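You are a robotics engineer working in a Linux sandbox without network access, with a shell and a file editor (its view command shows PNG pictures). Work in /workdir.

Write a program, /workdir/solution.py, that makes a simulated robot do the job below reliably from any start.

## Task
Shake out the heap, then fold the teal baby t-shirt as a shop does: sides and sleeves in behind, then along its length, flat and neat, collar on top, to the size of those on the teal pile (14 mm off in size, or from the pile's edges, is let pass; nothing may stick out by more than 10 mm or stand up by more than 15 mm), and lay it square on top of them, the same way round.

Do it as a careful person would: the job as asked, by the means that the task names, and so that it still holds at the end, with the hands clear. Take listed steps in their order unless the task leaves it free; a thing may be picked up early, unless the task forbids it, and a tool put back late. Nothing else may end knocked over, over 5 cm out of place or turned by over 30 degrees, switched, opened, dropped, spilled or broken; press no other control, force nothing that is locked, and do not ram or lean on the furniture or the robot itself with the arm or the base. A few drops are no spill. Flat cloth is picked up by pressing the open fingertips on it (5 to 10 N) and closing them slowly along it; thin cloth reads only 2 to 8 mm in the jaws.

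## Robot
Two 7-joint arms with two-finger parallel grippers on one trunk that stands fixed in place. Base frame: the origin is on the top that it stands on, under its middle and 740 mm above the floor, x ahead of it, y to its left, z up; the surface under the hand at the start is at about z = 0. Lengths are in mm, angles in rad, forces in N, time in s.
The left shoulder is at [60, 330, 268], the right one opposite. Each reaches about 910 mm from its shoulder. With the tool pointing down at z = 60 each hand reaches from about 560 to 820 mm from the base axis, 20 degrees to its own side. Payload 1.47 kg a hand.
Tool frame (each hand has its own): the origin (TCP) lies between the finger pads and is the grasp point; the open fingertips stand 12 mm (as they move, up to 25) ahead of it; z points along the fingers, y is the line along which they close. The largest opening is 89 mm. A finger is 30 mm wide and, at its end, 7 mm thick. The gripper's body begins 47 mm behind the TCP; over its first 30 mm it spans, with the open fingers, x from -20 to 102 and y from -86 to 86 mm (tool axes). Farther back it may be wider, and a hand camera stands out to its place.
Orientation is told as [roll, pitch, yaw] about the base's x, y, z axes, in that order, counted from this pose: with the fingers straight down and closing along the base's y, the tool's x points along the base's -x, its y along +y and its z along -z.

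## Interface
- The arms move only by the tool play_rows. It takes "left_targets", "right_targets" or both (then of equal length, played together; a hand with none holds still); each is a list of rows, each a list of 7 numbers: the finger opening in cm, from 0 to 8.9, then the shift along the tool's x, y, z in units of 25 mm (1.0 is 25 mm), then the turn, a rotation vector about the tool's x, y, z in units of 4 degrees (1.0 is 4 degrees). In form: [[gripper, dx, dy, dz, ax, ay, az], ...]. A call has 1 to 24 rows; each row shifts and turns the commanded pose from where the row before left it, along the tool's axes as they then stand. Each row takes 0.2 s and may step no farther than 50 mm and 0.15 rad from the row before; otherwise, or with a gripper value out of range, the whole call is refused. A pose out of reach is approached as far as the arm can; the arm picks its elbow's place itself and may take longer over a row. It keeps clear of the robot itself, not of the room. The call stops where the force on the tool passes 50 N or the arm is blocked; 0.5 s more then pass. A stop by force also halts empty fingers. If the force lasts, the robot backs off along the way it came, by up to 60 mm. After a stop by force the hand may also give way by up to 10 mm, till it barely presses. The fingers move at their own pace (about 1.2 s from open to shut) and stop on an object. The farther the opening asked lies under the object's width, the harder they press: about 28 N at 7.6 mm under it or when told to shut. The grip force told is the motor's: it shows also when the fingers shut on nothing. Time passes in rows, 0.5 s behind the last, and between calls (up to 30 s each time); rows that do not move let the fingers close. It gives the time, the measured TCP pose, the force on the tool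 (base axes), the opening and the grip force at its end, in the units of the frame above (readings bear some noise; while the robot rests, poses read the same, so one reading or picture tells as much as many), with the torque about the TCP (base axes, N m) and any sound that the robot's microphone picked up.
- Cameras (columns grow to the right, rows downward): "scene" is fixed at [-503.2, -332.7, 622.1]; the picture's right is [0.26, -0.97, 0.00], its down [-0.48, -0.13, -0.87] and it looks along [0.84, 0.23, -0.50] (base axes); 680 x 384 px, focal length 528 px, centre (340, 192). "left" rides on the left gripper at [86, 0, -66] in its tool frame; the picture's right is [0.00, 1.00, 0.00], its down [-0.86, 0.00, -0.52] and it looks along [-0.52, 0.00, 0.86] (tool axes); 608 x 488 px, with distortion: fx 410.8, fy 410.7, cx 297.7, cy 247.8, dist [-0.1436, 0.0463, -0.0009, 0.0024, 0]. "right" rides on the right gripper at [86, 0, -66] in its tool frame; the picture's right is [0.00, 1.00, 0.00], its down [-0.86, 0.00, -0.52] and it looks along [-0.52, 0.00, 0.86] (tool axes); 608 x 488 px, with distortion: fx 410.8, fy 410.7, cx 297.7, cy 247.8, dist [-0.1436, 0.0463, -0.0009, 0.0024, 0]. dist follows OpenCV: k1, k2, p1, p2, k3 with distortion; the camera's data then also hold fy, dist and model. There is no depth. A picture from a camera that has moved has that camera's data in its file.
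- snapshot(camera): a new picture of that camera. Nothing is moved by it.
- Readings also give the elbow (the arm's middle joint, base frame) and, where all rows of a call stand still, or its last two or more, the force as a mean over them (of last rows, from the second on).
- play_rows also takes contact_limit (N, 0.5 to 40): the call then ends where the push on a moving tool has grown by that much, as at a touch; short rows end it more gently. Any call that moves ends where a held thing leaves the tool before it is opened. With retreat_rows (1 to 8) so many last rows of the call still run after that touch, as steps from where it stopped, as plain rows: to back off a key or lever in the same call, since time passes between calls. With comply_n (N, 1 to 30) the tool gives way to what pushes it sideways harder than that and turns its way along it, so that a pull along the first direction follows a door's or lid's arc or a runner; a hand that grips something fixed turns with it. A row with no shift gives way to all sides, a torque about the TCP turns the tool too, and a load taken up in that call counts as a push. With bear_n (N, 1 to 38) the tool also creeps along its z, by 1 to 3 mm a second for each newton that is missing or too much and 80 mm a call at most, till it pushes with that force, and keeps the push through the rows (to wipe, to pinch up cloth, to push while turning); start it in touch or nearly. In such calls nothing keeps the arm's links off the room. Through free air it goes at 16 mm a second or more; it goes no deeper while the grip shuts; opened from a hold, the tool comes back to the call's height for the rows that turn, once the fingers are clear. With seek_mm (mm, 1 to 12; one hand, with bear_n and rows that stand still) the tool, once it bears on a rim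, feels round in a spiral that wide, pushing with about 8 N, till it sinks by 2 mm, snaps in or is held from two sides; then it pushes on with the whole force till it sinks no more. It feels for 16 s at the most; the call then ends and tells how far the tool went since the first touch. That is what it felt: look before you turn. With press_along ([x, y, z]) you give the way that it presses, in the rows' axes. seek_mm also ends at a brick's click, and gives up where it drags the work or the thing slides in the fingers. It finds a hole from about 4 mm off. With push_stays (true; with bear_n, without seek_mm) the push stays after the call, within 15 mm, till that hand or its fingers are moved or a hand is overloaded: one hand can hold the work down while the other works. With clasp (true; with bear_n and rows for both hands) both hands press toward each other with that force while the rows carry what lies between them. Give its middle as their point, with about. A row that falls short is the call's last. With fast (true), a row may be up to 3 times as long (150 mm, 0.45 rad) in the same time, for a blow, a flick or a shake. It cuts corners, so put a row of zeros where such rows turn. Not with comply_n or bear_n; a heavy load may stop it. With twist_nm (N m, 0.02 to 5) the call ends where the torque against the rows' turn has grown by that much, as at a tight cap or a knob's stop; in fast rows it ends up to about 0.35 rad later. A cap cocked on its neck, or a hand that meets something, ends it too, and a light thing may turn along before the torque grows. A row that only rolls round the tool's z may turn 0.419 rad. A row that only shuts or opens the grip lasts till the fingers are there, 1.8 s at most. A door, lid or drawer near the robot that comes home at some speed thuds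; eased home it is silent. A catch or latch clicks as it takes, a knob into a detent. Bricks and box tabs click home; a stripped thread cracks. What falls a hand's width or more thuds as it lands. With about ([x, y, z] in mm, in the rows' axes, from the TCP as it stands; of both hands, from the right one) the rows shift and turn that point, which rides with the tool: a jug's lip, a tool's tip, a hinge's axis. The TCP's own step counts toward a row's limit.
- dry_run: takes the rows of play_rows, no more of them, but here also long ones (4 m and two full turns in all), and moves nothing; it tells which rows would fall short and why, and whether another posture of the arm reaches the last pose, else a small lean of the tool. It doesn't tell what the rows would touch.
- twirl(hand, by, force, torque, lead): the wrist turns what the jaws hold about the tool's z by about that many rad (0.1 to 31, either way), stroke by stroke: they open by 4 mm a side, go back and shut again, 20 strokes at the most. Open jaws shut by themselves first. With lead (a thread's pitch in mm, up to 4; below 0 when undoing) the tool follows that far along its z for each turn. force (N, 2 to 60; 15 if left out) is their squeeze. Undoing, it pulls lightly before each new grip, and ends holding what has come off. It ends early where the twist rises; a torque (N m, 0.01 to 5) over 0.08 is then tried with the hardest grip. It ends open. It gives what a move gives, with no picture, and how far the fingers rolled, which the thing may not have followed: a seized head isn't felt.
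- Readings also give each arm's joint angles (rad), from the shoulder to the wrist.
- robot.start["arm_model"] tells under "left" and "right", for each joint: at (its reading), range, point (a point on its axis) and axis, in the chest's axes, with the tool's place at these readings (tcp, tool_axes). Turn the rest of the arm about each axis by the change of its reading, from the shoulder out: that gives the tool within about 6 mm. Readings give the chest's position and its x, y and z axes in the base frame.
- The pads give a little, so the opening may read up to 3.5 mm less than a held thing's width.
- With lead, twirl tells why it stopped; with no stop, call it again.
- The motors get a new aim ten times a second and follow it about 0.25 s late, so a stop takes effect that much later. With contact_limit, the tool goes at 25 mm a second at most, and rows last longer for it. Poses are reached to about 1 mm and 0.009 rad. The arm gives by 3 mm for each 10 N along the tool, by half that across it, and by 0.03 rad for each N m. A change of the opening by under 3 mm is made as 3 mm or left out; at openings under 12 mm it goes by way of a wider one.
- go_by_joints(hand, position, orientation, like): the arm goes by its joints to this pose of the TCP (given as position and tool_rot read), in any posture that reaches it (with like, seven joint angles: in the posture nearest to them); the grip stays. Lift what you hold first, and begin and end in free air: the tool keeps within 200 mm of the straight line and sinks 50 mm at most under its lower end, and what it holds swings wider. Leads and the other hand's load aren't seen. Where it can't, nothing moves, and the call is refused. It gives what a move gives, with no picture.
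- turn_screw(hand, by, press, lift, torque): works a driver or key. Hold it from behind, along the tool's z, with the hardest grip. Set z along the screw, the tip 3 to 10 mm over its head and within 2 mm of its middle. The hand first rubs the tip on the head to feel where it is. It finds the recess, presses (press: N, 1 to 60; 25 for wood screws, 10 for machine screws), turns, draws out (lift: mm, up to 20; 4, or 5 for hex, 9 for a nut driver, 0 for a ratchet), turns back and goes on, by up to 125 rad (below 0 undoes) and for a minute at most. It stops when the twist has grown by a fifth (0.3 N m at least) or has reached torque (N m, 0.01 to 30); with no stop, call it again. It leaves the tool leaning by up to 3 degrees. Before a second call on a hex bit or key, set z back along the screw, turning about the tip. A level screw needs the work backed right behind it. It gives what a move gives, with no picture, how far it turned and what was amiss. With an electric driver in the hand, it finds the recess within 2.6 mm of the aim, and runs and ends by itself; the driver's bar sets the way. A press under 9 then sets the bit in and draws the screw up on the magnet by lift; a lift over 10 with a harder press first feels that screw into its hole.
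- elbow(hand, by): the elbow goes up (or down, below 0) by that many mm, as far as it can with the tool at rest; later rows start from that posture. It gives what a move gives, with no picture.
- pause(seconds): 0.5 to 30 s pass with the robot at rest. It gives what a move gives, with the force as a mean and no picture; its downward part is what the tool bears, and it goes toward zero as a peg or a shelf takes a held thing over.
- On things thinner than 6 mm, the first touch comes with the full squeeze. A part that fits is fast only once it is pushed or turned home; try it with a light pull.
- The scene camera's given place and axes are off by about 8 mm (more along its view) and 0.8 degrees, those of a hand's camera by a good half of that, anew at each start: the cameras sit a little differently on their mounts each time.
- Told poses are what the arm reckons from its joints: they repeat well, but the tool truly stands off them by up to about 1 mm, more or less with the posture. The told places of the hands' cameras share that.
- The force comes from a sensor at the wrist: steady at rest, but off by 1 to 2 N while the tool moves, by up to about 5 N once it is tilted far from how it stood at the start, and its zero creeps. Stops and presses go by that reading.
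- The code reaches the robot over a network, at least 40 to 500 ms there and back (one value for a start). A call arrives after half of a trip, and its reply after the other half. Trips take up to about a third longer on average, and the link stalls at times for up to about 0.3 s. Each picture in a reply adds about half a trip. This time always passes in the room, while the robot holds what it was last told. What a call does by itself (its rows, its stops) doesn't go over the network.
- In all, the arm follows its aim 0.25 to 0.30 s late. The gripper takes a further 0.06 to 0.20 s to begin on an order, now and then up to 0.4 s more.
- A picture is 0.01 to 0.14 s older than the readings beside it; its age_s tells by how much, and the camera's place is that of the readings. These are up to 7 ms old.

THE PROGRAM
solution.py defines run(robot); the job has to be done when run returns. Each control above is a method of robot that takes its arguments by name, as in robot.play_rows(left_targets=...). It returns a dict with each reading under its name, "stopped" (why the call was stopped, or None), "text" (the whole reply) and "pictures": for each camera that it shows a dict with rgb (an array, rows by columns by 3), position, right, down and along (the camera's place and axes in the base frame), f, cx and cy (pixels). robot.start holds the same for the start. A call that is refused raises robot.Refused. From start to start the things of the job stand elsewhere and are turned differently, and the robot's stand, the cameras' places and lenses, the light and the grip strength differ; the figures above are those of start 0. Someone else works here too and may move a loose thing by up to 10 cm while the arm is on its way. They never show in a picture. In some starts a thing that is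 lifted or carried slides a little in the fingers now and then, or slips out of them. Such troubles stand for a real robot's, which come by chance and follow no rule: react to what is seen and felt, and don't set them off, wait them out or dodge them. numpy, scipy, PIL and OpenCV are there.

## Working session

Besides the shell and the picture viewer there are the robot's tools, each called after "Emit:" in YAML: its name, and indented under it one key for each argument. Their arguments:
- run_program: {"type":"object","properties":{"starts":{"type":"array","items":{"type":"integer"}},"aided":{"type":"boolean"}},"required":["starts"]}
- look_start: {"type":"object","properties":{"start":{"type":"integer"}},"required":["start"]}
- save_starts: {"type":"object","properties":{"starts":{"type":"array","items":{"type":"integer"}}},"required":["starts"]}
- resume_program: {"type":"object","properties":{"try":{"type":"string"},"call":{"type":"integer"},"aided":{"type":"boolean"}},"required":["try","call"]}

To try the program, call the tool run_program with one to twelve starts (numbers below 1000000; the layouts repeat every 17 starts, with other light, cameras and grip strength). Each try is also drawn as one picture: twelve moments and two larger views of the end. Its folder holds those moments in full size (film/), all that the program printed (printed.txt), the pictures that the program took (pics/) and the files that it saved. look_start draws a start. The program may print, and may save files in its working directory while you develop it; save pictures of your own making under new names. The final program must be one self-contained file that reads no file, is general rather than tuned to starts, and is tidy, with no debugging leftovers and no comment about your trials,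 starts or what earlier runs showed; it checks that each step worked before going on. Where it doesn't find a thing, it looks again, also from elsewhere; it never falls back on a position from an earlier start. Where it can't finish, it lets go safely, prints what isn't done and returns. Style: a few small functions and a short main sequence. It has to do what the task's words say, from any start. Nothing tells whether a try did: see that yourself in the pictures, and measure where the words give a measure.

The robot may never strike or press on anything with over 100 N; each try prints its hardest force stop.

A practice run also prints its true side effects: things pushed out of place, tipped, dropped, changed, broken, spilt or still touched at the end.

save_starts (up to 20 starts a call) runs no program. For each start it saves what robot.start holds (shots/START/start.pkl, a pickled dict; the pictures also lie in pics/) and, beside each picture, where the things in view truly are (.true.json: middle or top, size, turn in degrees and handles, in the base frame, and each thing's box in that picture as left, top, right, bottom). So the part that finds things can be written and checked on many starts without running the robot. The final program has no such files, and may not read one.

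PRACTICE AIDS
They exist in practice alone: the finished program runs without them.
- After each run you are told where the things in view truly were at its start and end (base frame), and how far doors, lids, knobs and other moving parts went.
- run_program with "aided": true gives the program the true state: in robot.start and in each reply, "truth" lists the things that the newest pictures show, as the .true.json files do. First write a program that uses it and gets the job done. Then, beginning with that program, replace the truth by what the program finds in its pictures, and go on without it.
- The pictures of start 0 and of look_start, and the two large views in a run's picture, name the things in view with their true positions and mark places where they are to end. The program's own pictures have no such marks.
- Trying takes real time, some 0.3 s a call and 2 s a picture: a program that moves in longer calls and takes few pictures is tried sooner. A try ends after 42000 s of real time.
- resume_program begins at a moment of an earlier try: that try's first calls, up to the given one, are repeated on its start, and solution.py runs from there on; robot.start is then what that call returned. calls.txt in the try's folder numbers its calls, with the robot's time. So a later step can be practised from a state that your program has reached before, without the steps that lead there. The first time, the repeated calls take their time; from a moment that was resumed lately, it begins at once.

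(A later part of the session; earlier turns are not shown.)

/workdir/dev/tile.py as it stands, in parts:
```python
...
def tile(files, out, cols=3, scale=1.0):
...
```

View /workdir/tmp/t.png

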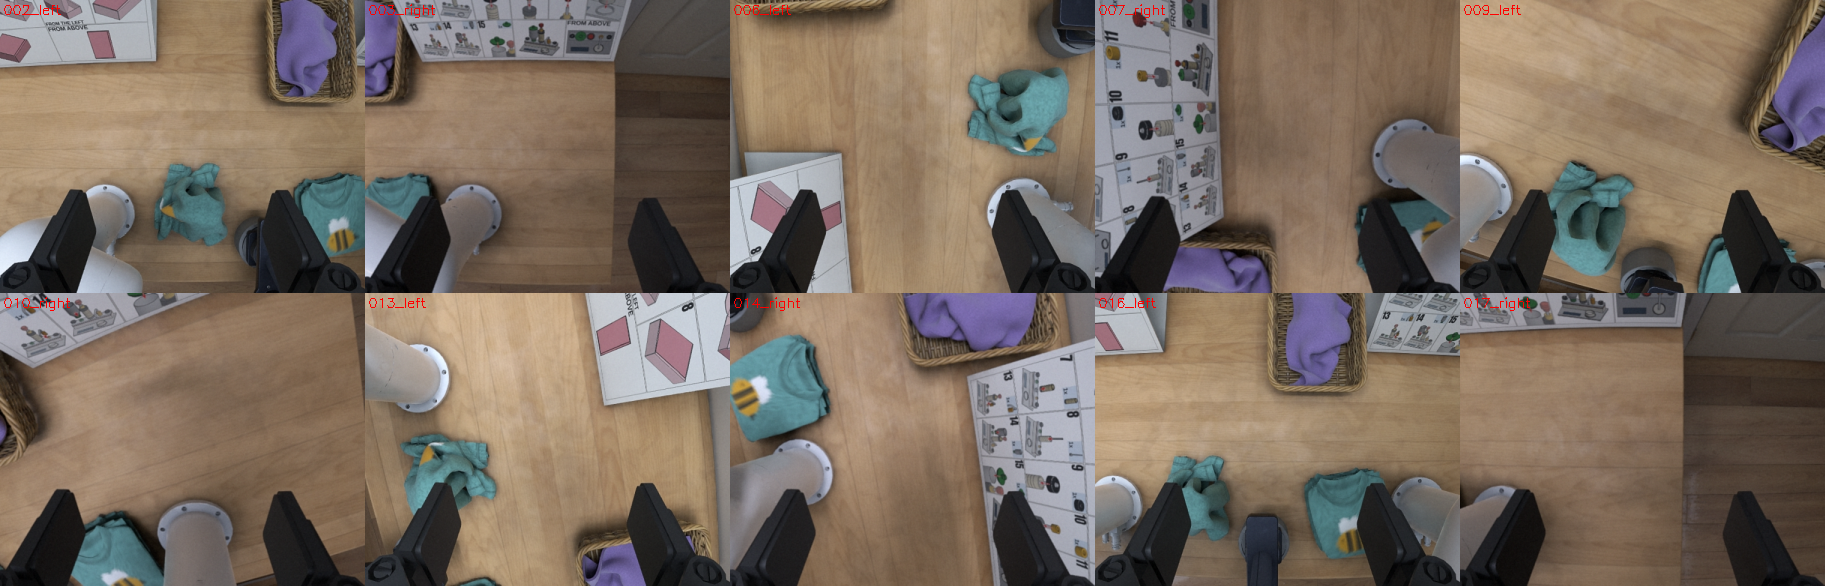

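```bash
cd /workdir && ls -la . dev && cat dev/p1_motion.py dev/dbg.py
```

```text
.:
total 44
drwxr-xr-x  8 agent agent 4096 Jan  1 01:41 .
drwxr-xr-x 22 root  root  4096 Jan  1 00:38 ..
drwxr-xr-x  2 agent agent 4096 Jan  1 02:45 dev
drwxr-xr-x  2 agent agent 4096 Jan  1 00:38 pics
drwxr-xr-x 31 agent agent 4096 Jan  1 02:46 runs
drwxr-xr-x 19 agent agent 4096 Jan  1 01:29 shots
-rw-r--r--  1 agent agent 7915 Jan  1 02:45 solution.py
drwxr-xr-x  3 agent agent 4096 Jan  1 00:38 start0
drwxr-xr-x  2 agent agent 4096 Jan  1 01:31 tmp

dev:
total 92
drwxr-xr-x 2 agent agent 4096 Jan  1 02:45 .
drwxr-xr-x 8 agent agent 4096 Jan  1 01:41 ..
-rw-r--r-- 1 agent agent  700 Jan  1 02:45 dbg.py
-rw-r--r-- 1 agent agent  501 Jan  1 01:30 e1.py
-rw-r--r-- 1 agent agent 1017 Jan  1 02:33 e10.py
-rw-r--r-- 1 agent agent  678 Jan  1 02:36 e11.py
-rw-r--r-- 1 agent agent 1765 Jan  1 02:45 e12.py
-rw-r--r-- 1 agent agent  954 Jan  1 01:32 e2.py
-rw-r--r-- 1 agent agent  911 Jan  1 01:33 e3.py
-rw-r--r-- 1 agent agent  620 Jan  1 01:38 e4.py
-rw-r--r-- 1 agent agent 1769 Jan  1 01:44 e5.py
-rw-r--r-- 1 agent agent  738 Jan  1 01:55 e6.py
-rw-r--r-- 1 agent agent 1706 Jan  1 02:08 e7.py
-rw-r--r-- 1 agent agent  867 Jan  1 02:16 e8.py
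-rw-r--r-- 1 agent agent  725 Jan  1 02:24 e9.py
-rw-r--r-- 1 agent agent 9845 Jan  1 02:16 lib0.py
-rwxr-xr-x 1 agent agent   65 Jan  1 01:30 mk.sh
-rw-r--r-- 1 agent agent 5450 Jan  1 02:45 p1_motion.py
-rwxr-xr-x 1 agent agent  118 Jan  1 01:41 sheet.sh
-rwxr-xr-x 1 agent agent  777 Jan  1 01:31 tile.py
import cv2
import numpy as np
from scipy.optimize import least_squares
from scipy.spatial.transform import Rotation

# Lengths are in mm and angles in degrees. A hand's pose is [x, y, z, yaw, tilt, opening]:
# its camera looks toward the heading `yaw`, and straight down when tilt is CAMERA_TILT.
HANDS = ("left", "right")
SIDE = {"left": 1, "right": -1}
BASE = {"left": np.array([60.0, 330.0]), "right": np.array([60.0, -330.0])}
CAMERA = np.array([86.0, 0.0, -66.0])
CAMERA_TILT = 31.1
OPEN = 89.0


class Setback(Exception):
    """A step did not work as planned."""


# ---------------------------------------------------------------- geometry

def norm(v):
    return np.linalg.norm(v, axis=-1)


def unit(v):
    return np.asarray(v, float) / max(norm(v), 1e-9)


def heading(v):
    return np.degrees(np.arctan2(v[1], v[0]))


def direction(angle):
    return np.array([np.cos(np.radians(angle)), np.sin(np.radians(angle))])


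def across(v):
    return np.array([-v[1], v[0]])


def wrap(angle, period=360):
    return (angle + period / 2) % period - period / 2


def tool_axes(yaw, tilt):
    return Rotation.from_euler("yz", [tilt, yaw], degrees=True).as_matrix() @ np.diag([-1.0, 1.0, -1.0])


def tip(opening):
    """How far the fingertips stand ahead of the TCP."""
    return np.sqrt(52.3 ** 2 - (opening / 2 - 10) ** 2) - 26.9


def easy_yaw(hand, at):
    """The yaw at which the wrist is in the middle of its range."""
    return 180 + heading(np.asarray(at)[:2] - BASE[hand])


def wrist_yaw(hand, at, yaw, period=360):
    return easy_yaw(hand, at) + wrap(yaw - easy_yaw(hand, at), period)


def pose(at, z, yaw, opening, tilt=0.0):
    return np.array([at[0], at[1], z, yaw, tilt, opening], float)


def view_pose(at, height, yaw=180.0, tilt=CAMERA_TILT):
    """The pose that puts the hand's camera at this height over a point."""
    tcp = np.array([at[0], at[1], height]) - tool_axes(yaw, tilt) @ CAMERA
    return pose(tcp, tcp[2], yaw, OPEN, tilt)


# ---------------------------------------------------------------- motion

class Arms:
    """Moves both hands through waypoints and keeps track of their commanded poses."""

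    def __init__(self, robot):
        self.robot, self.reading = robot, robot.start
        self.at, self.frame = {}, {}
        for hand in HANDS:
            where = self.reading[hand + "_position"]
            self.at[hand] = pose(where, 0, easy_yaw(hand, where), 0)
            self.sync(hand)
            self.at[hand][5] = self.opening(hand) if self.opening(hand) > 15 else 0

    def opening(self, hand):
        return self.reading[hand + "_gripper_width"]

    def force(self, hand):
        return np.array(self.reading[hand + "_ft_force"])

    def sync(self, hand):
        """Take the measured pose as the commanded one."""
        turn = Rotation.from_euler("xyz", self.reading[hand + "_tool_rot"])
        _, tilt, yaw = turn.as_euler("xyz", degrees=True)
        at = self.at[hand]
        at[:5] = *self.reading[hand + "_position"], at[3] + wrap(yaw - at[3]), tilt
        self.frame[hand] = turn.as_matrix() @ tool_axes(0, 0)

    def rows(self, hand, poses):
        rows = []
        for p in poses:
            frame, to = self.frame[hand], tool_axes(p[3], p[4])
            shift = frame.T @ (p[:3] - self.at[hand][:3]) / 25
            turn = Rotation.from_matrix(frame.T @ to).as_rotvec(degrees=True) / 4
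            rows.append([float(v) for v in (np.clip(p[5] / 10, 0, 8.9), *shift, *turn)])
            self.at[hand], self.frame[hand] = p.copy(), to
        return rows

    def move(self, paths, step=45.0, **options):
        """Play the hands' waypoints together, in rows of at most `step` mm."""
        paths = {h: [self.at[h], *np.atleast_2d(np.array(p, float))] for h, p in paths.items()}
        count = max(len(p) for p in paths.values())
        paths = {h: np.array(p + [p[-1]] * (count - len(p))) for h, p in paths.items()}
        turn = 20.0 if step > 49 else 7.5
        times = []
        for i in range(count - 1):
            legs = np.array([p[i + 1] - p[i] for p in paths.values()])
            n = max(1, int(np.ceil(max(norm(legs[:, :3]).max() / step, norm(legs[:, 3:5]).max() / turn))))
            times += list(i + np.arange(1, n + 1) / n)
        if step > 49:
            options["fast"] = True
        for first in range(0, len(times), 24):
            rows = {h + "_targets": self.rows(h, np.array([np.interp(times[first:first + 24], range(count), c)
                                                           for c in p.T]).T) for h, p in paths.items()}
            self.reading = self.robot.play_rows(**rows, **options)
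            if not self.arrived(paths, "contact_limit" in options):
                break

    def arrived(self, hands, may_touch):
        stopped = self.reading["stopped"]
        for hand in hands:
            miss = norm(self.reading[hand + "_position"] - self.at[hand][:3])
            if stopped or miss > 4 + 0.4 * norm(self.force(hand)):
                self.sync(hand)
                if not stopped and miss > 15:
                    stopped = f"the {hand} hand fell short by {miss:.0f} mm"
        if stopped and not (may_touch and "as was asked" in stopped):
            raise Setback(stopped)
        return not stopped

    def shifted(self, hand, dx=0.0, dy=0.0, dz=0.0, opening=None):
        p = self.at[hand] + [dx, dy, dz, 0, 0, 0]
        p[5] = p[5] if opening is None else opening
        return p


# ---- debugging wrappers (development only)
import time, pickle
LOG = open("log.txt", "w")
T0 = time.time()
def log(*a):
    print(*a, file=LOG, flush=True)
_move = Arms.move
def _logged(self, paths, step=45.0, **o):
    try:
        _move(self, paths, step, **o)
    finally:
        r = self.reading
        log("  mv t=%.1f real=%.0f" % (r["time_s"], time.time() - T0), *["%s cmd%s got%s yaw%.0f w%.1f F%s" % (h[0], np.round(np.atleast_2d(paths[h])[-1]).astype(int).tolist(), np.round(r[h + "_position"]).astype(int).tolist(), np.degrees(r[h + "_tool_rot"][2]), r[h + "_gripper_width"], np.round(r[h + "_ft_force"]).astype(int).tolist()) for h in paths], r["stopped"] or "")
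Arms.move = _logged
```

```bash
cd /workdir && cat dev/lib0.py && cat solution.py | tail -60 && cat dev/sheet.sh dev/mk.sh dev/tile.py
```

```text
import time
import numpy as np
import cv2
from scipy.spatial.transform import Rotation as Rot

DOWN = np.diag([-1.0, 1.0, -1.0])
HANDS = ("left", "right")


def tool(yaw=0.0, pitch=0.0, roll=0.0):
    """degrees; tilt (roll about x, pitch about y) then yaw"""
    return Rot.from_euler("xyz", [roll, pitch, yaw], degrees=True).as_matrix() @ DOWN


class Bot:
    def __init__(self, robot):
        self.r = robot
        self.last = robot.start
        self.grip = {h: min(89.0, self.last[h + "_gripper_width"]) for h in HANDS}
        for h in HANDS:
            if self.grip[h] < 15:
                self.grip[h] = 0.0
        self.cmd = {h: self.pose(h) for h in HANDS}

    def pose(self, h):
        return (np.array(self.last[h + "_position"], float),
                Rot.from_euler("xyz", self.last[h + "_tool_rot"]).as_matrix() @ DOWN)

    def rows(self, h, poses, grips, start=None):
        p, R = start or self.pose(h)
        out = []
        for (q, S), g in zip(poses, grips):
            d = R.T @ (q - p) / 25
            a = Rot.from_matrix(R.T @ S).as_rotvec(degrees=True) / 4
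            out.append([float(np.clip(g / 10, 0, 8.9))] + [float(v) for v in np.r_[d, a]])
            p, R = q, S
        return out

    def play(self, paths, grips=None, **kw):
        n = max(len(p) for p in paths.values())
        for i in range(0, n, 24):
            args = {}
            for h, path in paths.items():
                path = list(path) + [path[-1]] * (n - len(path))
                g = (grips or {}).get(h, self.grip[h])
                g = list(g) + [g[-1]] * (n - len(g)) if np.ndim(g) else [g] * n
                args[h + "_targets"] = self.rows(h, path[i:i + 24], g[i:i + 24])
                self.grip[h] = g[min(i + 24, n) - 1]
            self.last = self.r.play_rows(**args, **kw)
            if self.last["stopped"]:
                print("stopped:", self.last["stopped"][:70]) if "as was asked" not in self.last["stopped"] else None
                break
        return self.last

    def line(self, a, b, n):
        (p, R), (q, S) = a, b
        v = Rot.from_matrix(R.T @ S).as_rotvec()
        return [(p + (q - p) * t, R @ Rot.from_rotvec(v * t).as_matrix()) for t in np.arange(1, n + 1) / n]

    def go(self, step=45, grips=None, turn=0.14, kw=None, **goals):
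        n = 1
        G = {}
        for h, g in goals.items():
            p, R = self.pose(h)
            q, S = (g if isinstance(g, tuple) and len(g) == 2 else (g, R))
            q = np.array(q, float)
            G[h] = (q, S)
            n = max(n, int(np.ceil(np.linalg.norm(q - p) / step)), int(np.ceil(Rot.from_matrix(R.T @ S).magnitude() / turn)))
        r = self.play({h: self.line(self.pose(h), G[h], n) for h in G}, grips, **(kw or {}))
        for h in G:
            e = np.linalg.norm(self.pose(h)[0] - G[h][0])
            if e > 4 and not (kw or {}).get("contact_limit"):
                print("  off by", round(e, 1), h, G[h][0], self.pose(h)[0])
        return r

    def jaws(self, n=1, kw=None, **w):
        return self.play({h: [self.pose(h)] * n for h in w}, w, **(kw or {}))

    def snap(self, cam):
        r = self.r.snapshot(camera=cam)
        self.shot = r
        return r["pictures"][cam]

    def show(self, tag=""):
        r = self.last
        print(tag, "t=%.1f" % r["time_s"], *["%s %s %s w=%s F=%s" % (h[0], r[h + "_position"], r[h + "_tool_rot"], r[h + "_gripper_width"], r[h + "_ft_force"]) for h in HANDS])

    def truth(self, r=None):
        r = r or self.shot
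        t = r.get("truth")
        if isinstance(t, dict):
            t = t["things"]
        for x in t or []:
            if x["name"].startswith("teal"):
                print("   truth", {k: v for k, v in x.items() if k not in ("box", "name")})
                return x


def look_at(target, dist, yaw, tilt):
    """camera at dist from the target, its axis tilted by tilt (deg) from straight down toward heading yaw"""
    R = tool(yaw, 31.1 - tilt)
    along = R @ np.array([-0.517, 0, 0.856])
    cam = np.array(target) - dist * along
    return (cam - R @ np.array([86, 0, -66]), R)


STARTS = [[374.7, -462.1, 355.7], [433.7, -445.7, 295.3], [462.0, 34.8, 275.1], [413.5, -484.4, 287.4], [360.6, -529.4, 347.4], [367.0, -525.1, 308.3], [325.5, -423.1, 366.8], [390.4, -531.2, 339.7], [371.1, -453.5, 341.2], [383.0, -513.5, 352.3], [363.3, -536.4, 328.1], [394.2, -505.4, 332.9], [353.3, -486.7, 363.5], [356.9, -532.2, 320.0], [419.4, -484.4, 324.4], [379.1, -401.7, 312.0], [415.4, -470.9, 286.8]]

def layout(robot):
    return int(np.argmin(np.linalg.norm(np.array(STARTS) - robot.start["right_position"], axis=1)))

def tip(w):
    return 25.4 - 52.3 + np.sqrt(52.3 ** 2 - (w / 2 - 10) ** 2)

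def project(pic, P):
    d = np.asarray(P, float) - pic["position"]
    z = d @ pic["along"]
    x, y = d @ pic["right"] / z, d @ pic["down"] / z
    k1, k2, p1, p2, k3 = pic.get("dist", np.zeros(5))
    r2 = x * x + y * y
    s = 1 + k1 * r2 + k2 * r2 ** 2 + k3 * r2 ** 3
    u = x * s + 2 * p1 * x * y + p2 * (r2 + 2 * x * x)
    v = y * s + p1 * (r2 + 2 * y * y) + 2 * p2 * x * y
    uv = np.stack([pic["f"] * u + pic["cx"], pic.get("fy", pic["f"]) * v + pic["cy"]], -1)
    uv[(z < 1) | (r2 > 1.5)] = -1000
    return uv

def ortho(pic, z=3, x=(0, 520), y=(-320, 320)):
    X, Y = np.meshgrid(np.arange(x[1], x[0], -1.), np.arange(y[1], y[0], -1.), indexing="ij")
    uv = project(pic, np.stack([X, Y, X * 0 + z], -1)).astype(np.float32)
    im = cv2.remap(np.ascontiguousarray(pic["rgb"][..., ::-1]), uv[..., 0], uv[..., 1], cv2.INTER_LINEAR)
    for gx in range(-(-x[0] // 50) * 50, x[1], 50):
        for gy in range(-(-y[0] // 50) * 50, y[1], 50):
            cv2.circle(im, (y[1] - gy, x[1] - gx), 1, (0, 0, 255) if gx % 100 == 0 and gy % 100 == 0 else (255, 0, 0), -1)
        if gx % 100 == 0: cv2.putText(im, str(gx), (0, x[1] - gx + 4), 0, 0.4, (0, 0, 255))
    for gy in range(-(-y[0] // 100) * 100, y[1], 100):
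        cv2.putText(im, str(gy), (y[1] - gy - 12, im.shape[0] - 3), 0, 0.4, (0, 0, 255))
    return im

def near_yaw(h, p, yaw, period=180):
    base = np.array([60, 330 if h == "left" else -330])
    mid = 180 + np.degrees(np.arctan2(p[1] - base[1], p[0] - base[0]))
    return mid + (yaw - mid + period / 2) % period - period / 2

N = [0]
def keep(b, cam, tag, flat=True, say=None, **kw):
    pic = b.snap(cam)
    N[0] += 1
    cv2.imwrite("o%02d_%s.png" % (N[0], tag), ortho(pic, **kw) if flat else pic["rgb"][::-1, ::-1, ::-1])
    t = b.shot.get("truth")
    for x in (t["things"] if isinstance(t, dict) else t or []):
        if x["name"].startswith("teal"):
            b.T = x
            if flat or say: print(tag, "t=%.0f" % b.last["time_s"], np.array(x["own_corners"]).astype(int).tolist(), [int(v) for v in x["neck"]], x["lies_open"], x["top_z"])
    return pic

def pinch(b, w=45, n=1, dz=0.5, above=40, **pts):
    """pts: hand=(xy, yaw)"""
    b.go(grips={h: w for h in pts}, **{h: ([*p[:2], tip(w) + above], tool(yaw)) for h, (p, yaw) in pts.items()})
    paths, grips = {}, {}
    for h, (p, yaw) in pts.items():
        ws = [w, w, w, w] + list(np.linspace(w, 0, n + 1)[1:])
        zs = [tip(w) + dz + above * .4, tip(w) + dz + 3] + [tip(w) + dz] * 2 + [tip(v) + dz for v in np.linspace(w, 0, n + 1)[:-1]]
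        paths[h] = [(np.array([*p[:2], z]), tool(yaw)) for z in zs]
        grips[h] = ws
    b.play(paths, grips)
    print("pinch", [(h[0], b.last[h + "_gripper_width"], b.last[h + "_ft_force"][2], b.last[h + "_position"][2]) for h in pts], "t=%.1f" % b.last["time_s"])


def top(b, tag, at=(250, 0), h="left", dist=500, **kw):
    """top view from one hand, the other parked"""
    o = "right" if h == "left" else "left"
    s = 1 if h == "left" else -1
    b.go(grips={h: 89}, **{h: look_at([at[0] - 70, at[1], 0], dist, 180, 0), o: ([300, -s * 400, 300], tool(180 + s * 20))})
    return keep(b, h, tag, **kw)

def both(b, pts, Rl, Rr, **kw):
    """pts: list of (left xyz, right xyz)"""
    return b.play({"left": [(np.array(l, float), Rl) for l, r in pts], "right": [(np.array(r, float), Rr) for l, r in pts]}, **kw)


def unit(v):
    v = np.asarray(v, float)
    return v / np.linalg.norm(v)

def heading(v):
    return np.degrees(np.arctan2(v[1], v[0]))

def lean(R, d, deg):
    """tilt so that the wrist leans toward d"""
    return Rot.from_rotvec(np.cross([0, 0, 1], [d[0], d[1], 0]) * np.radians(deg)).as_matrix() @ R

def nip(b, w=30, above=35, dz=0.5, n=3, **pts):
    """pts: hand=(xy at which the jaws are set, yaw, xy shift while closing)"""
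    b.go(grips={h: w for h in pts}, **{h: ([*p[:2], tip(w) + above], tool(yaw)) for h, (p, yaw, sh) in pts.items()})
    paths, grips = {}, {}
    for h, (p, yaw, sh) in pts.items():
        p = np.array(p[:2], float)
        z = tip(w) + dz
        path = [np.r_[p, z + above * .35], np.r_[p, z + 2], np.r_[p, z], np.r_[p, z]]
        g = [w] * 4
        for t in np.arange(1, n + 1) / n:
            path.append(np.r_[p + np.array(sh) * t, tip(w * (1 - t)) + dz])
            g.append(w * (1 - t))
        paths[h] = [(q, tool(yaw)) for q in path]
        grips[h] = g
    b.play(paths, grips)
    print("nip", [(h[0], b.last[h + "_gripper_width"], b.last[h + "_ft_force"][2], b.last[h + "_position"][2]) for h in pts], "t=%.1f" % b.last["time_s"])

def flip(b, ends, n=7, h=0.8, zend=7, tilt=0):
    paths = {}
    for hand, q in ends.items():
        p, R = b.pose(hand)
        q = np.array(q, float)
        r = np.linalg.norm(q - p[:2]) / 2
        d = unit(q - p[:2])
        path = []
        for a in np.linspace(0, np.pi, n + 1)[1:]:
            t = (1 - np.cos(a)) / 2
            S = lean(R, d, tilt * a / np.pi)
            T = np.r_[p[:2] + (q - p[:2]) * t, h * r * np.sin(a) + zend * min(1, 2 * a / np.pi)]
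            path.append((T - 25 * S[:, 2], S))
        paths[hand] = path
    b.play(paths)

        stopped = self.reading["stopped"]
        for hand in hands:
            miss = norm(self.reading[hand + "_position"] - self.at[hand][:3])
            if stopped or miss > 4 + 0.4 * norm(self.force(hand)):
                self.sync(hand)
                if not stopped and miss > 15:
                    stopped = f"the {hand} hand fell short by {miss:.0f} mm"
        if stopped and not (may_touch and "as was asked" in stopped):
            raise Setback(stopped)
        return not stopped

    def shifted(self, hand, dx=0.0, dy=0.0, dz=0.0, opening=None):
        p = self.at[hand] + [dx, dy, dz, 0, 0, 0]
        p[5] = p[5] if opening is None else opening
        return p


# ---- debugging wrappers (development only)
import time, pickle
LOG = open("log.txt", "w")
T0 = time.time()
def log(*a):
    print(*a, file=LOG, flush=True)
_move = Arms.move
def _logged(self, paths, step=45.0, **o):
    try:
        _move(self, paths, step, **o)
    finally:
        r = self.reading
        log("  mv t=%.1f real=%.0f" % (r["time_s"], time.time() - T0), *["%s cmd%s got%s yaw%.0f w%.1f F%s" % (h[0], np.round(np.atleast_2d(paths[h])[-1]).astype(int).tolist(), np.round(r[h + "_position"]).astype(int).tolist(), np.degrees(r[h + "_tool_rot"][2]), r[h + "_gripper_width"], np.round(r[h + "_ft_force"]).astype(int).tolist()) for h in paths], r["stopped"] or "")
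Arms.move = _logged
def run(robot):
    a = Arms(robot)
    pics = []
    def shots():
        for h in HANDS:
            r = robot.snapshot(camera=h)
            pics.append((h, r["pictures"][h], a.at[h].copy(), r.get("truth")))
    for L, R in [(view_pose([200, 170], 520, 180), view_pose([200, -480], 520, 180)),
                 (view_pose([270, 130], 420, 90, 20), view_pose([300, -420], 420, 90, 20)),
                 (view_pose([340, 140], 330, 200, 10), view_pose([340, -400], 330, 160, 10)),
                 (view_pose([280, 220], 440, 260, 25), view_pose([280, -260], 440, 260, 25)),
                 (view_pose([200, -20], 500, 180), view_pose([200, -560], 400, 180)),
                 ]:
        try:
            a.move(dict(left=L, right=R), step=100)
        except Setback as e:
            print(e)
        shots()
    pickle.dump(pics, open("pics.pkl", "wb"))
    if abs(robot.start["right_position"][0] - 374.7) < 0.3:
        tests = [pose([425, 112], 380, 225, 0), pose([110, 112], 32, 225, 0), pose([110, 112], 32, 270, 0), pose([125, 115], 32, 180, 30), pose([125, 50], 32, 180, 30),
                 pose([125, 50], 150, 180, 30), pose([400, 64], 40, 270, 30), pose([250, 64], 150, 270, 0), pose([112, 64], 32, 270, 0), pose([100, 64], 32, 270, 32), pose([100, 64], 150, 270, 32),
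                 pose([150, 200], 380, 180, 0), pose([150, 200], 40, 180, 0), pose([130, 220], 40, 180, 0), pose([220, 170], 40, 0, 0), pose([220, 0], 140, 0, 0), pose([220, 0], 140, -40, 0)]
        for p in tests:
            try:
                a.move(dict(left=p))
            except Setback as e:
                print(p, e)
            log("     ", a.reading["left_joint angles"], a.reading["left_elbow"], a.reading.get("left joints allow a turn about the tool's z of"))
#!/bin/bash
# sheet.sh RUN cols scale glob
cd /workdir; dev/tile.py $2 $3 $(ls -v runs/$1_*/${4:-o*.png} 2>/dev/null)
#!/bin/bash
cat /workdir/dev/lib0.py "$@" > /workdir/solution.py
#!/usr/bin/env python3
import sys, cv2, numpy as np, os
def tile(files, out, cols=3, scale=1.0):
    ims=[]
    for f in files:
        im=cv2.imread(f) if isinstance(f,str) else f
        im=cv2.resize(im,None,fx=scale,fy=scale,interpolation=cv2.INTER_AREA)
        if isinstance(f,str): cv2.putText(im,os.path.basename(f)[:-4],(3,14),0,0.45,(0,0,255),1)
        ims.append(im)
    H=max(i.shape[0] for i in ims); W=max(i.shape[1] for i in ims)
    cols=min(cols,len(ims))
    rows=-(-len(ims)//cols)
    o=np.zeros((rows*H,cols*W,3),np.uint8)
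    for k,i in enumerate(ims):
        o[k//cols*H:k//cols*H+i.shape[0],k%cols*W:k%cols*W+i.shape[1]]=i
    cv2.imwrite(out,o)
if __name__=="__main__":
    tile(sys.argv[3:],'/workdir/tmp/t.png',int(sys.argv[1]),float(sys.argv[2]))
```

```bash
cd /workdir && ls runs runs/017_start0 runs/009_start3 && cat shots/0/pics/000_scene.true.json | head -c 3000; dev/tile.py 3 0.8 start0/pics/000_scene.png start0/pics/000_left.png start0/pics/000_right.png
```

```text
runs:
002_start1
003_start0
004_start0
005_start0
006_start0
006_start1
006_start3
007_start0
007_start1
007_start3
007_start4
008_start0
008_start1
008_start3
008_start4
009_start3
010_start3
011_start3
012_start3
013_start3
014_start3
015_start3
016_start3
017_start0
017_start16
017_start2
017_start4
017_start6
017_start7

runs/009_start3:
calls.txt
film
film.png
o01_two.png
o02_flat.png
pics
printed.txt
solution.py

runs/017_start0:
calls.txt
film
film.png
log.txt
pics
pics.pkl
printed.txt
solution.py
{"time_s": 0.0, "things": [{"name": "teal baby t-shirt", "centre": [133.0, -106.0, 32.0], "corners": [[53.0, -35.0, 13.0], [52.0, -167.0, 14.0], [209.0, -166.0, 6.0], [217.0, -61.0, 8.0]], "top_z": 108.0, "own_corners": [[86.0, -141.0, 2.0], [119.0, -129.0, 2.0], [216.0, -157.0, 5.0], [98.0, -33.0, 6.0]], "lies_open": 0.23, "neck": [217.0, -61.0, 8.0], "box": [251, 257, 355, 361]}, {"name": "box leaflet", "centre": [537.0, 180.0, 133.0], "size": [420.0, 193.0, 265.0], "yaw": -90.0, "tilt": 0, "foot_top_z": [0.0, 265.0], "box": [159, 68, 343, 218]}, {"name": "purple washcloth", "centre": [469.0, -359.0, 28.0], "corners": [[370.0, -376.0, 27.0], [534.0, -419.0, 27.0], [568.0, -302.0, 27.0], [359.0, -298.0, 27.0]], "top_z": 60.0, "own_corners": [[479.0, -351.0, 11.0], [563.0, -323.0, 19.0], [568.0, -302.0, 27.0], [359.0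, -298.0, 27.0]], "lies_open": 0.25, "box": [482, 197, 507, 232]}, {"name": "small wicker basket", "centre": [463.0, -350.0, 35.0], "size": [190.0, 250.0, 70.0], "yaw": -90.0, "tilt": 0, "foot_top_z": [0.0, 70.0], "box": [464, 179, 519, 268]}, {"name": "folded baby t-shirt", "centre": [245.0, -573.0, 30.0], "size": [163.0, 178.0, 20.0], "yaw": -99.0, "tilt": 0, "foot_top_z": [20.0, 40.0], "box": [549, 274, 652, 357]}, {"name": "filler leaflet", "centre": [537.0, -670.0, 133.0], "size": [420.0, 193.0, 265.0], "yaw": -90.0, "tilt": 0, "foot_top_z": [0.0, 265.0], "box": [519, 101, 680, 272]}, {"name": "folded baby t-shirt", "centre": [253.0, -578.0, 10.0], "size": [163.0, 178.0, 20.0], "yaw": -101.0, "tilt": 0, "foot_top_z": [-2.0, 22.0], "box": [543, 283, 638, 363]}]}
```

View /workdir/tmp/t.png

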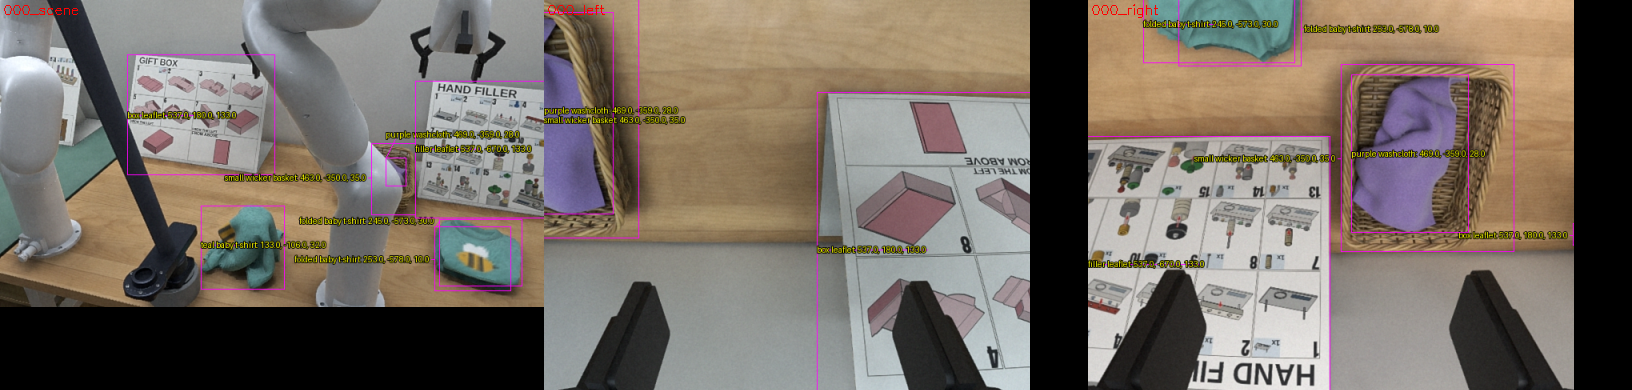

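```bash
cd /workdir && cat > dev/showpk.py <<'E'
import pickle,sys,cv2,numpy as np
sys.path.insert(0,'/workdir/dev')
from tile import tile
P=pickle.load(open(sys.argv[1],'rb'))
print(P[0][1].keys())
tile([p[1]['rgb'][::-1,::-1,::-1].copy() for p in P],'/workdir/tmp/t.png',int(sys.argv[2]),float(sys.argv[3]))
E
python3 dev/showpk.py runs/017_start0/pics.pkl 4 0.65
```

```text
dict_keys(['position', 'right', 'down', 'along', 'f', 'cx', 'cy', 'fy', 'dist', 'model', 'age_s', 'rgb'])
```

View /workdir/tmp/t.png

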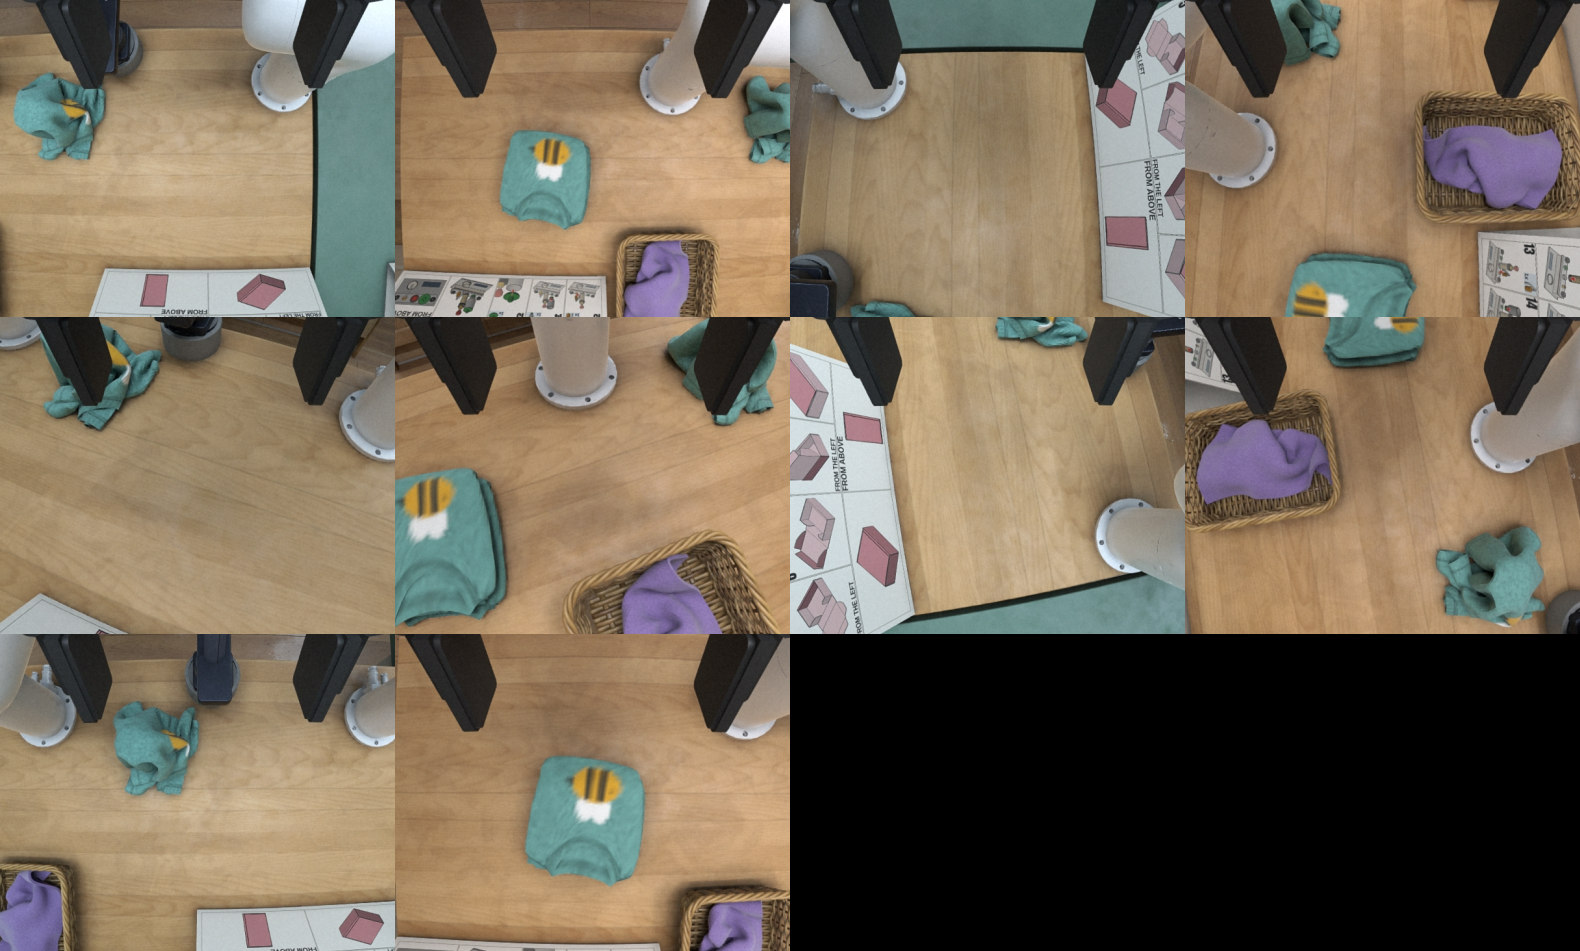

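```bash
cd /workdir && cat dev/e9.py dev/e10.py dev/e11.py; ls runs/01[3-6]_start3; dev/tile.py 5 0.5 $(ls -v runs/01[03456]_start3/o*.png)
```

```text
def run(robot):
    b = Bot(robot)
    t0 = time.time()
    b.go(left=([400, 90, 150], tool(270)), right=([400, -100, 150], tool(90)))
    nip(b, 32, left=([424, 62], 270, [-15, 0]), right=([427, -72], 90, [-15, 0]))
    keep(b, "left", "pinch", False); keep(b, "right", "pinch", False)
    flip(b, dict(left=[150, 62], right=[150, -66]), zend=20, n=12, h=0.75)
    b.show()
    keep(b, "left", "flip", False); keep(b, "right", "flip", False)
    b.jaws(left=20, right=20)
    b.go(**{h: b.pose(h)[0] + [-20, 0, 50] for h in HANDS})
    top(b, "half", at=(230, 0), dist=400, x=(50, 480), y=(-220, 220))
    b.go(left=look_at([200, 0, 10], 300, 130, 55))
    keep(b, "left", "side", False)
    print("real", time.time() - t0)
def run(robot):
    b = Bot(robot)
    t0 = time.time()
    b.go(left=look_at([240, 0, 90], 330, 235, 65), right=([280, -50, 120], tool(270)))
    nip(b, 44, right=([258, 2], 270, [-20, 0]), dz=1.5)
    keep(b, "left", "pinch", False)
    R = tool(270)
    b.play({"right": [(np.array([x, 2, z], float), R) for x, z in [(236, 45), (228, 70), (215, 100)]]})
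    keep(b, "left", "lift", False)
    b.play({"right": [(np.array([x, 2, z], float), R) for x, z in [(205, 130), (200, 165), (210, 200), (230, 215), (260, 215), (290, 215)]]})
    keep(b, "left", "hang", False, say=1)
    P = [(320, 200), (320, 180)] + [(325 - 150 * np.sin(a), 28 + 150 * np.cos(a)) for a in np.linspace(0.2, np.pi / 2, 7)]
    b.play({"right": [(np.array([x, 2, z], float), R) for x, z in P]})
    keep(b, "left", "down", False)
    b.jaws(right=25)
    b.go(right=b.pose("right")[0] + [-15, 0, 60])
    keep(b, "left", "free", False)
    top(b, "laid", at=(260, 0), dist=400, x=(50, 480), y=(-220, 220))
    print("real", time.time() - t0)
def run(robot):
    b = Bot(robot)
    t0 = time.time()
    R = tool(180)
    b.go(left=look_at([200, 0, 60], 330, 225, 68), right=([200, -30, 120], R))
    nip(b, 50, right=([195, 2], 180, [0, 0]), dz=3)
    keep(b, "left", "pinch", False)
    b.go(step=20, right=[195, 2, 80])
    keep(b, "left", "lift", False)
    b.go(step=20, right=[230, 2, 150])
    keep(b, "left", "hang", False, say=1)
    b.go(step=20, right=[230, 2, 34])
    keep(b, "left", "down", False)
    b.jaws(right=50)
    b.go(right=b.pose("right")[0] + [0, 0, 70])
    keep(b, "left", "free", False)
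    top(b, "laid", at=(260, 0), dist=400, x=(50, 480), y=(-220, 220))
    print("real", time.time() - t0)
runs/013_start3:
calls.txt
film
film.png
o01_pinch.png
o02_pinch.png
o03_flip.png
o04_flip.png
o05_half.png
o06_side.png
pics
printed.txt
solution.py

runs/014_start3:
calls.txt
film
film.png
o01_pinch.png
o02_lift.png
o03_hang.png
o04_down.png
o05_free.png
o06_laid.png
pics
printed.txt
solution.py

runs/015_start3:
calls.txt
film
film.png
o01_pinch.png
o02_lift.png
o03_hang.png
o04_down.png
o05_free.png
o06_laid.png
pics
printed.txt
solution.py

runs/016_start3:
calls.txt
film
film.png
o01_pinch.png
o02_lift.png
o03_hang.png
o04_down.png
o05_free.png
o06_laid.png
pics
printed.txt
solution.py
```

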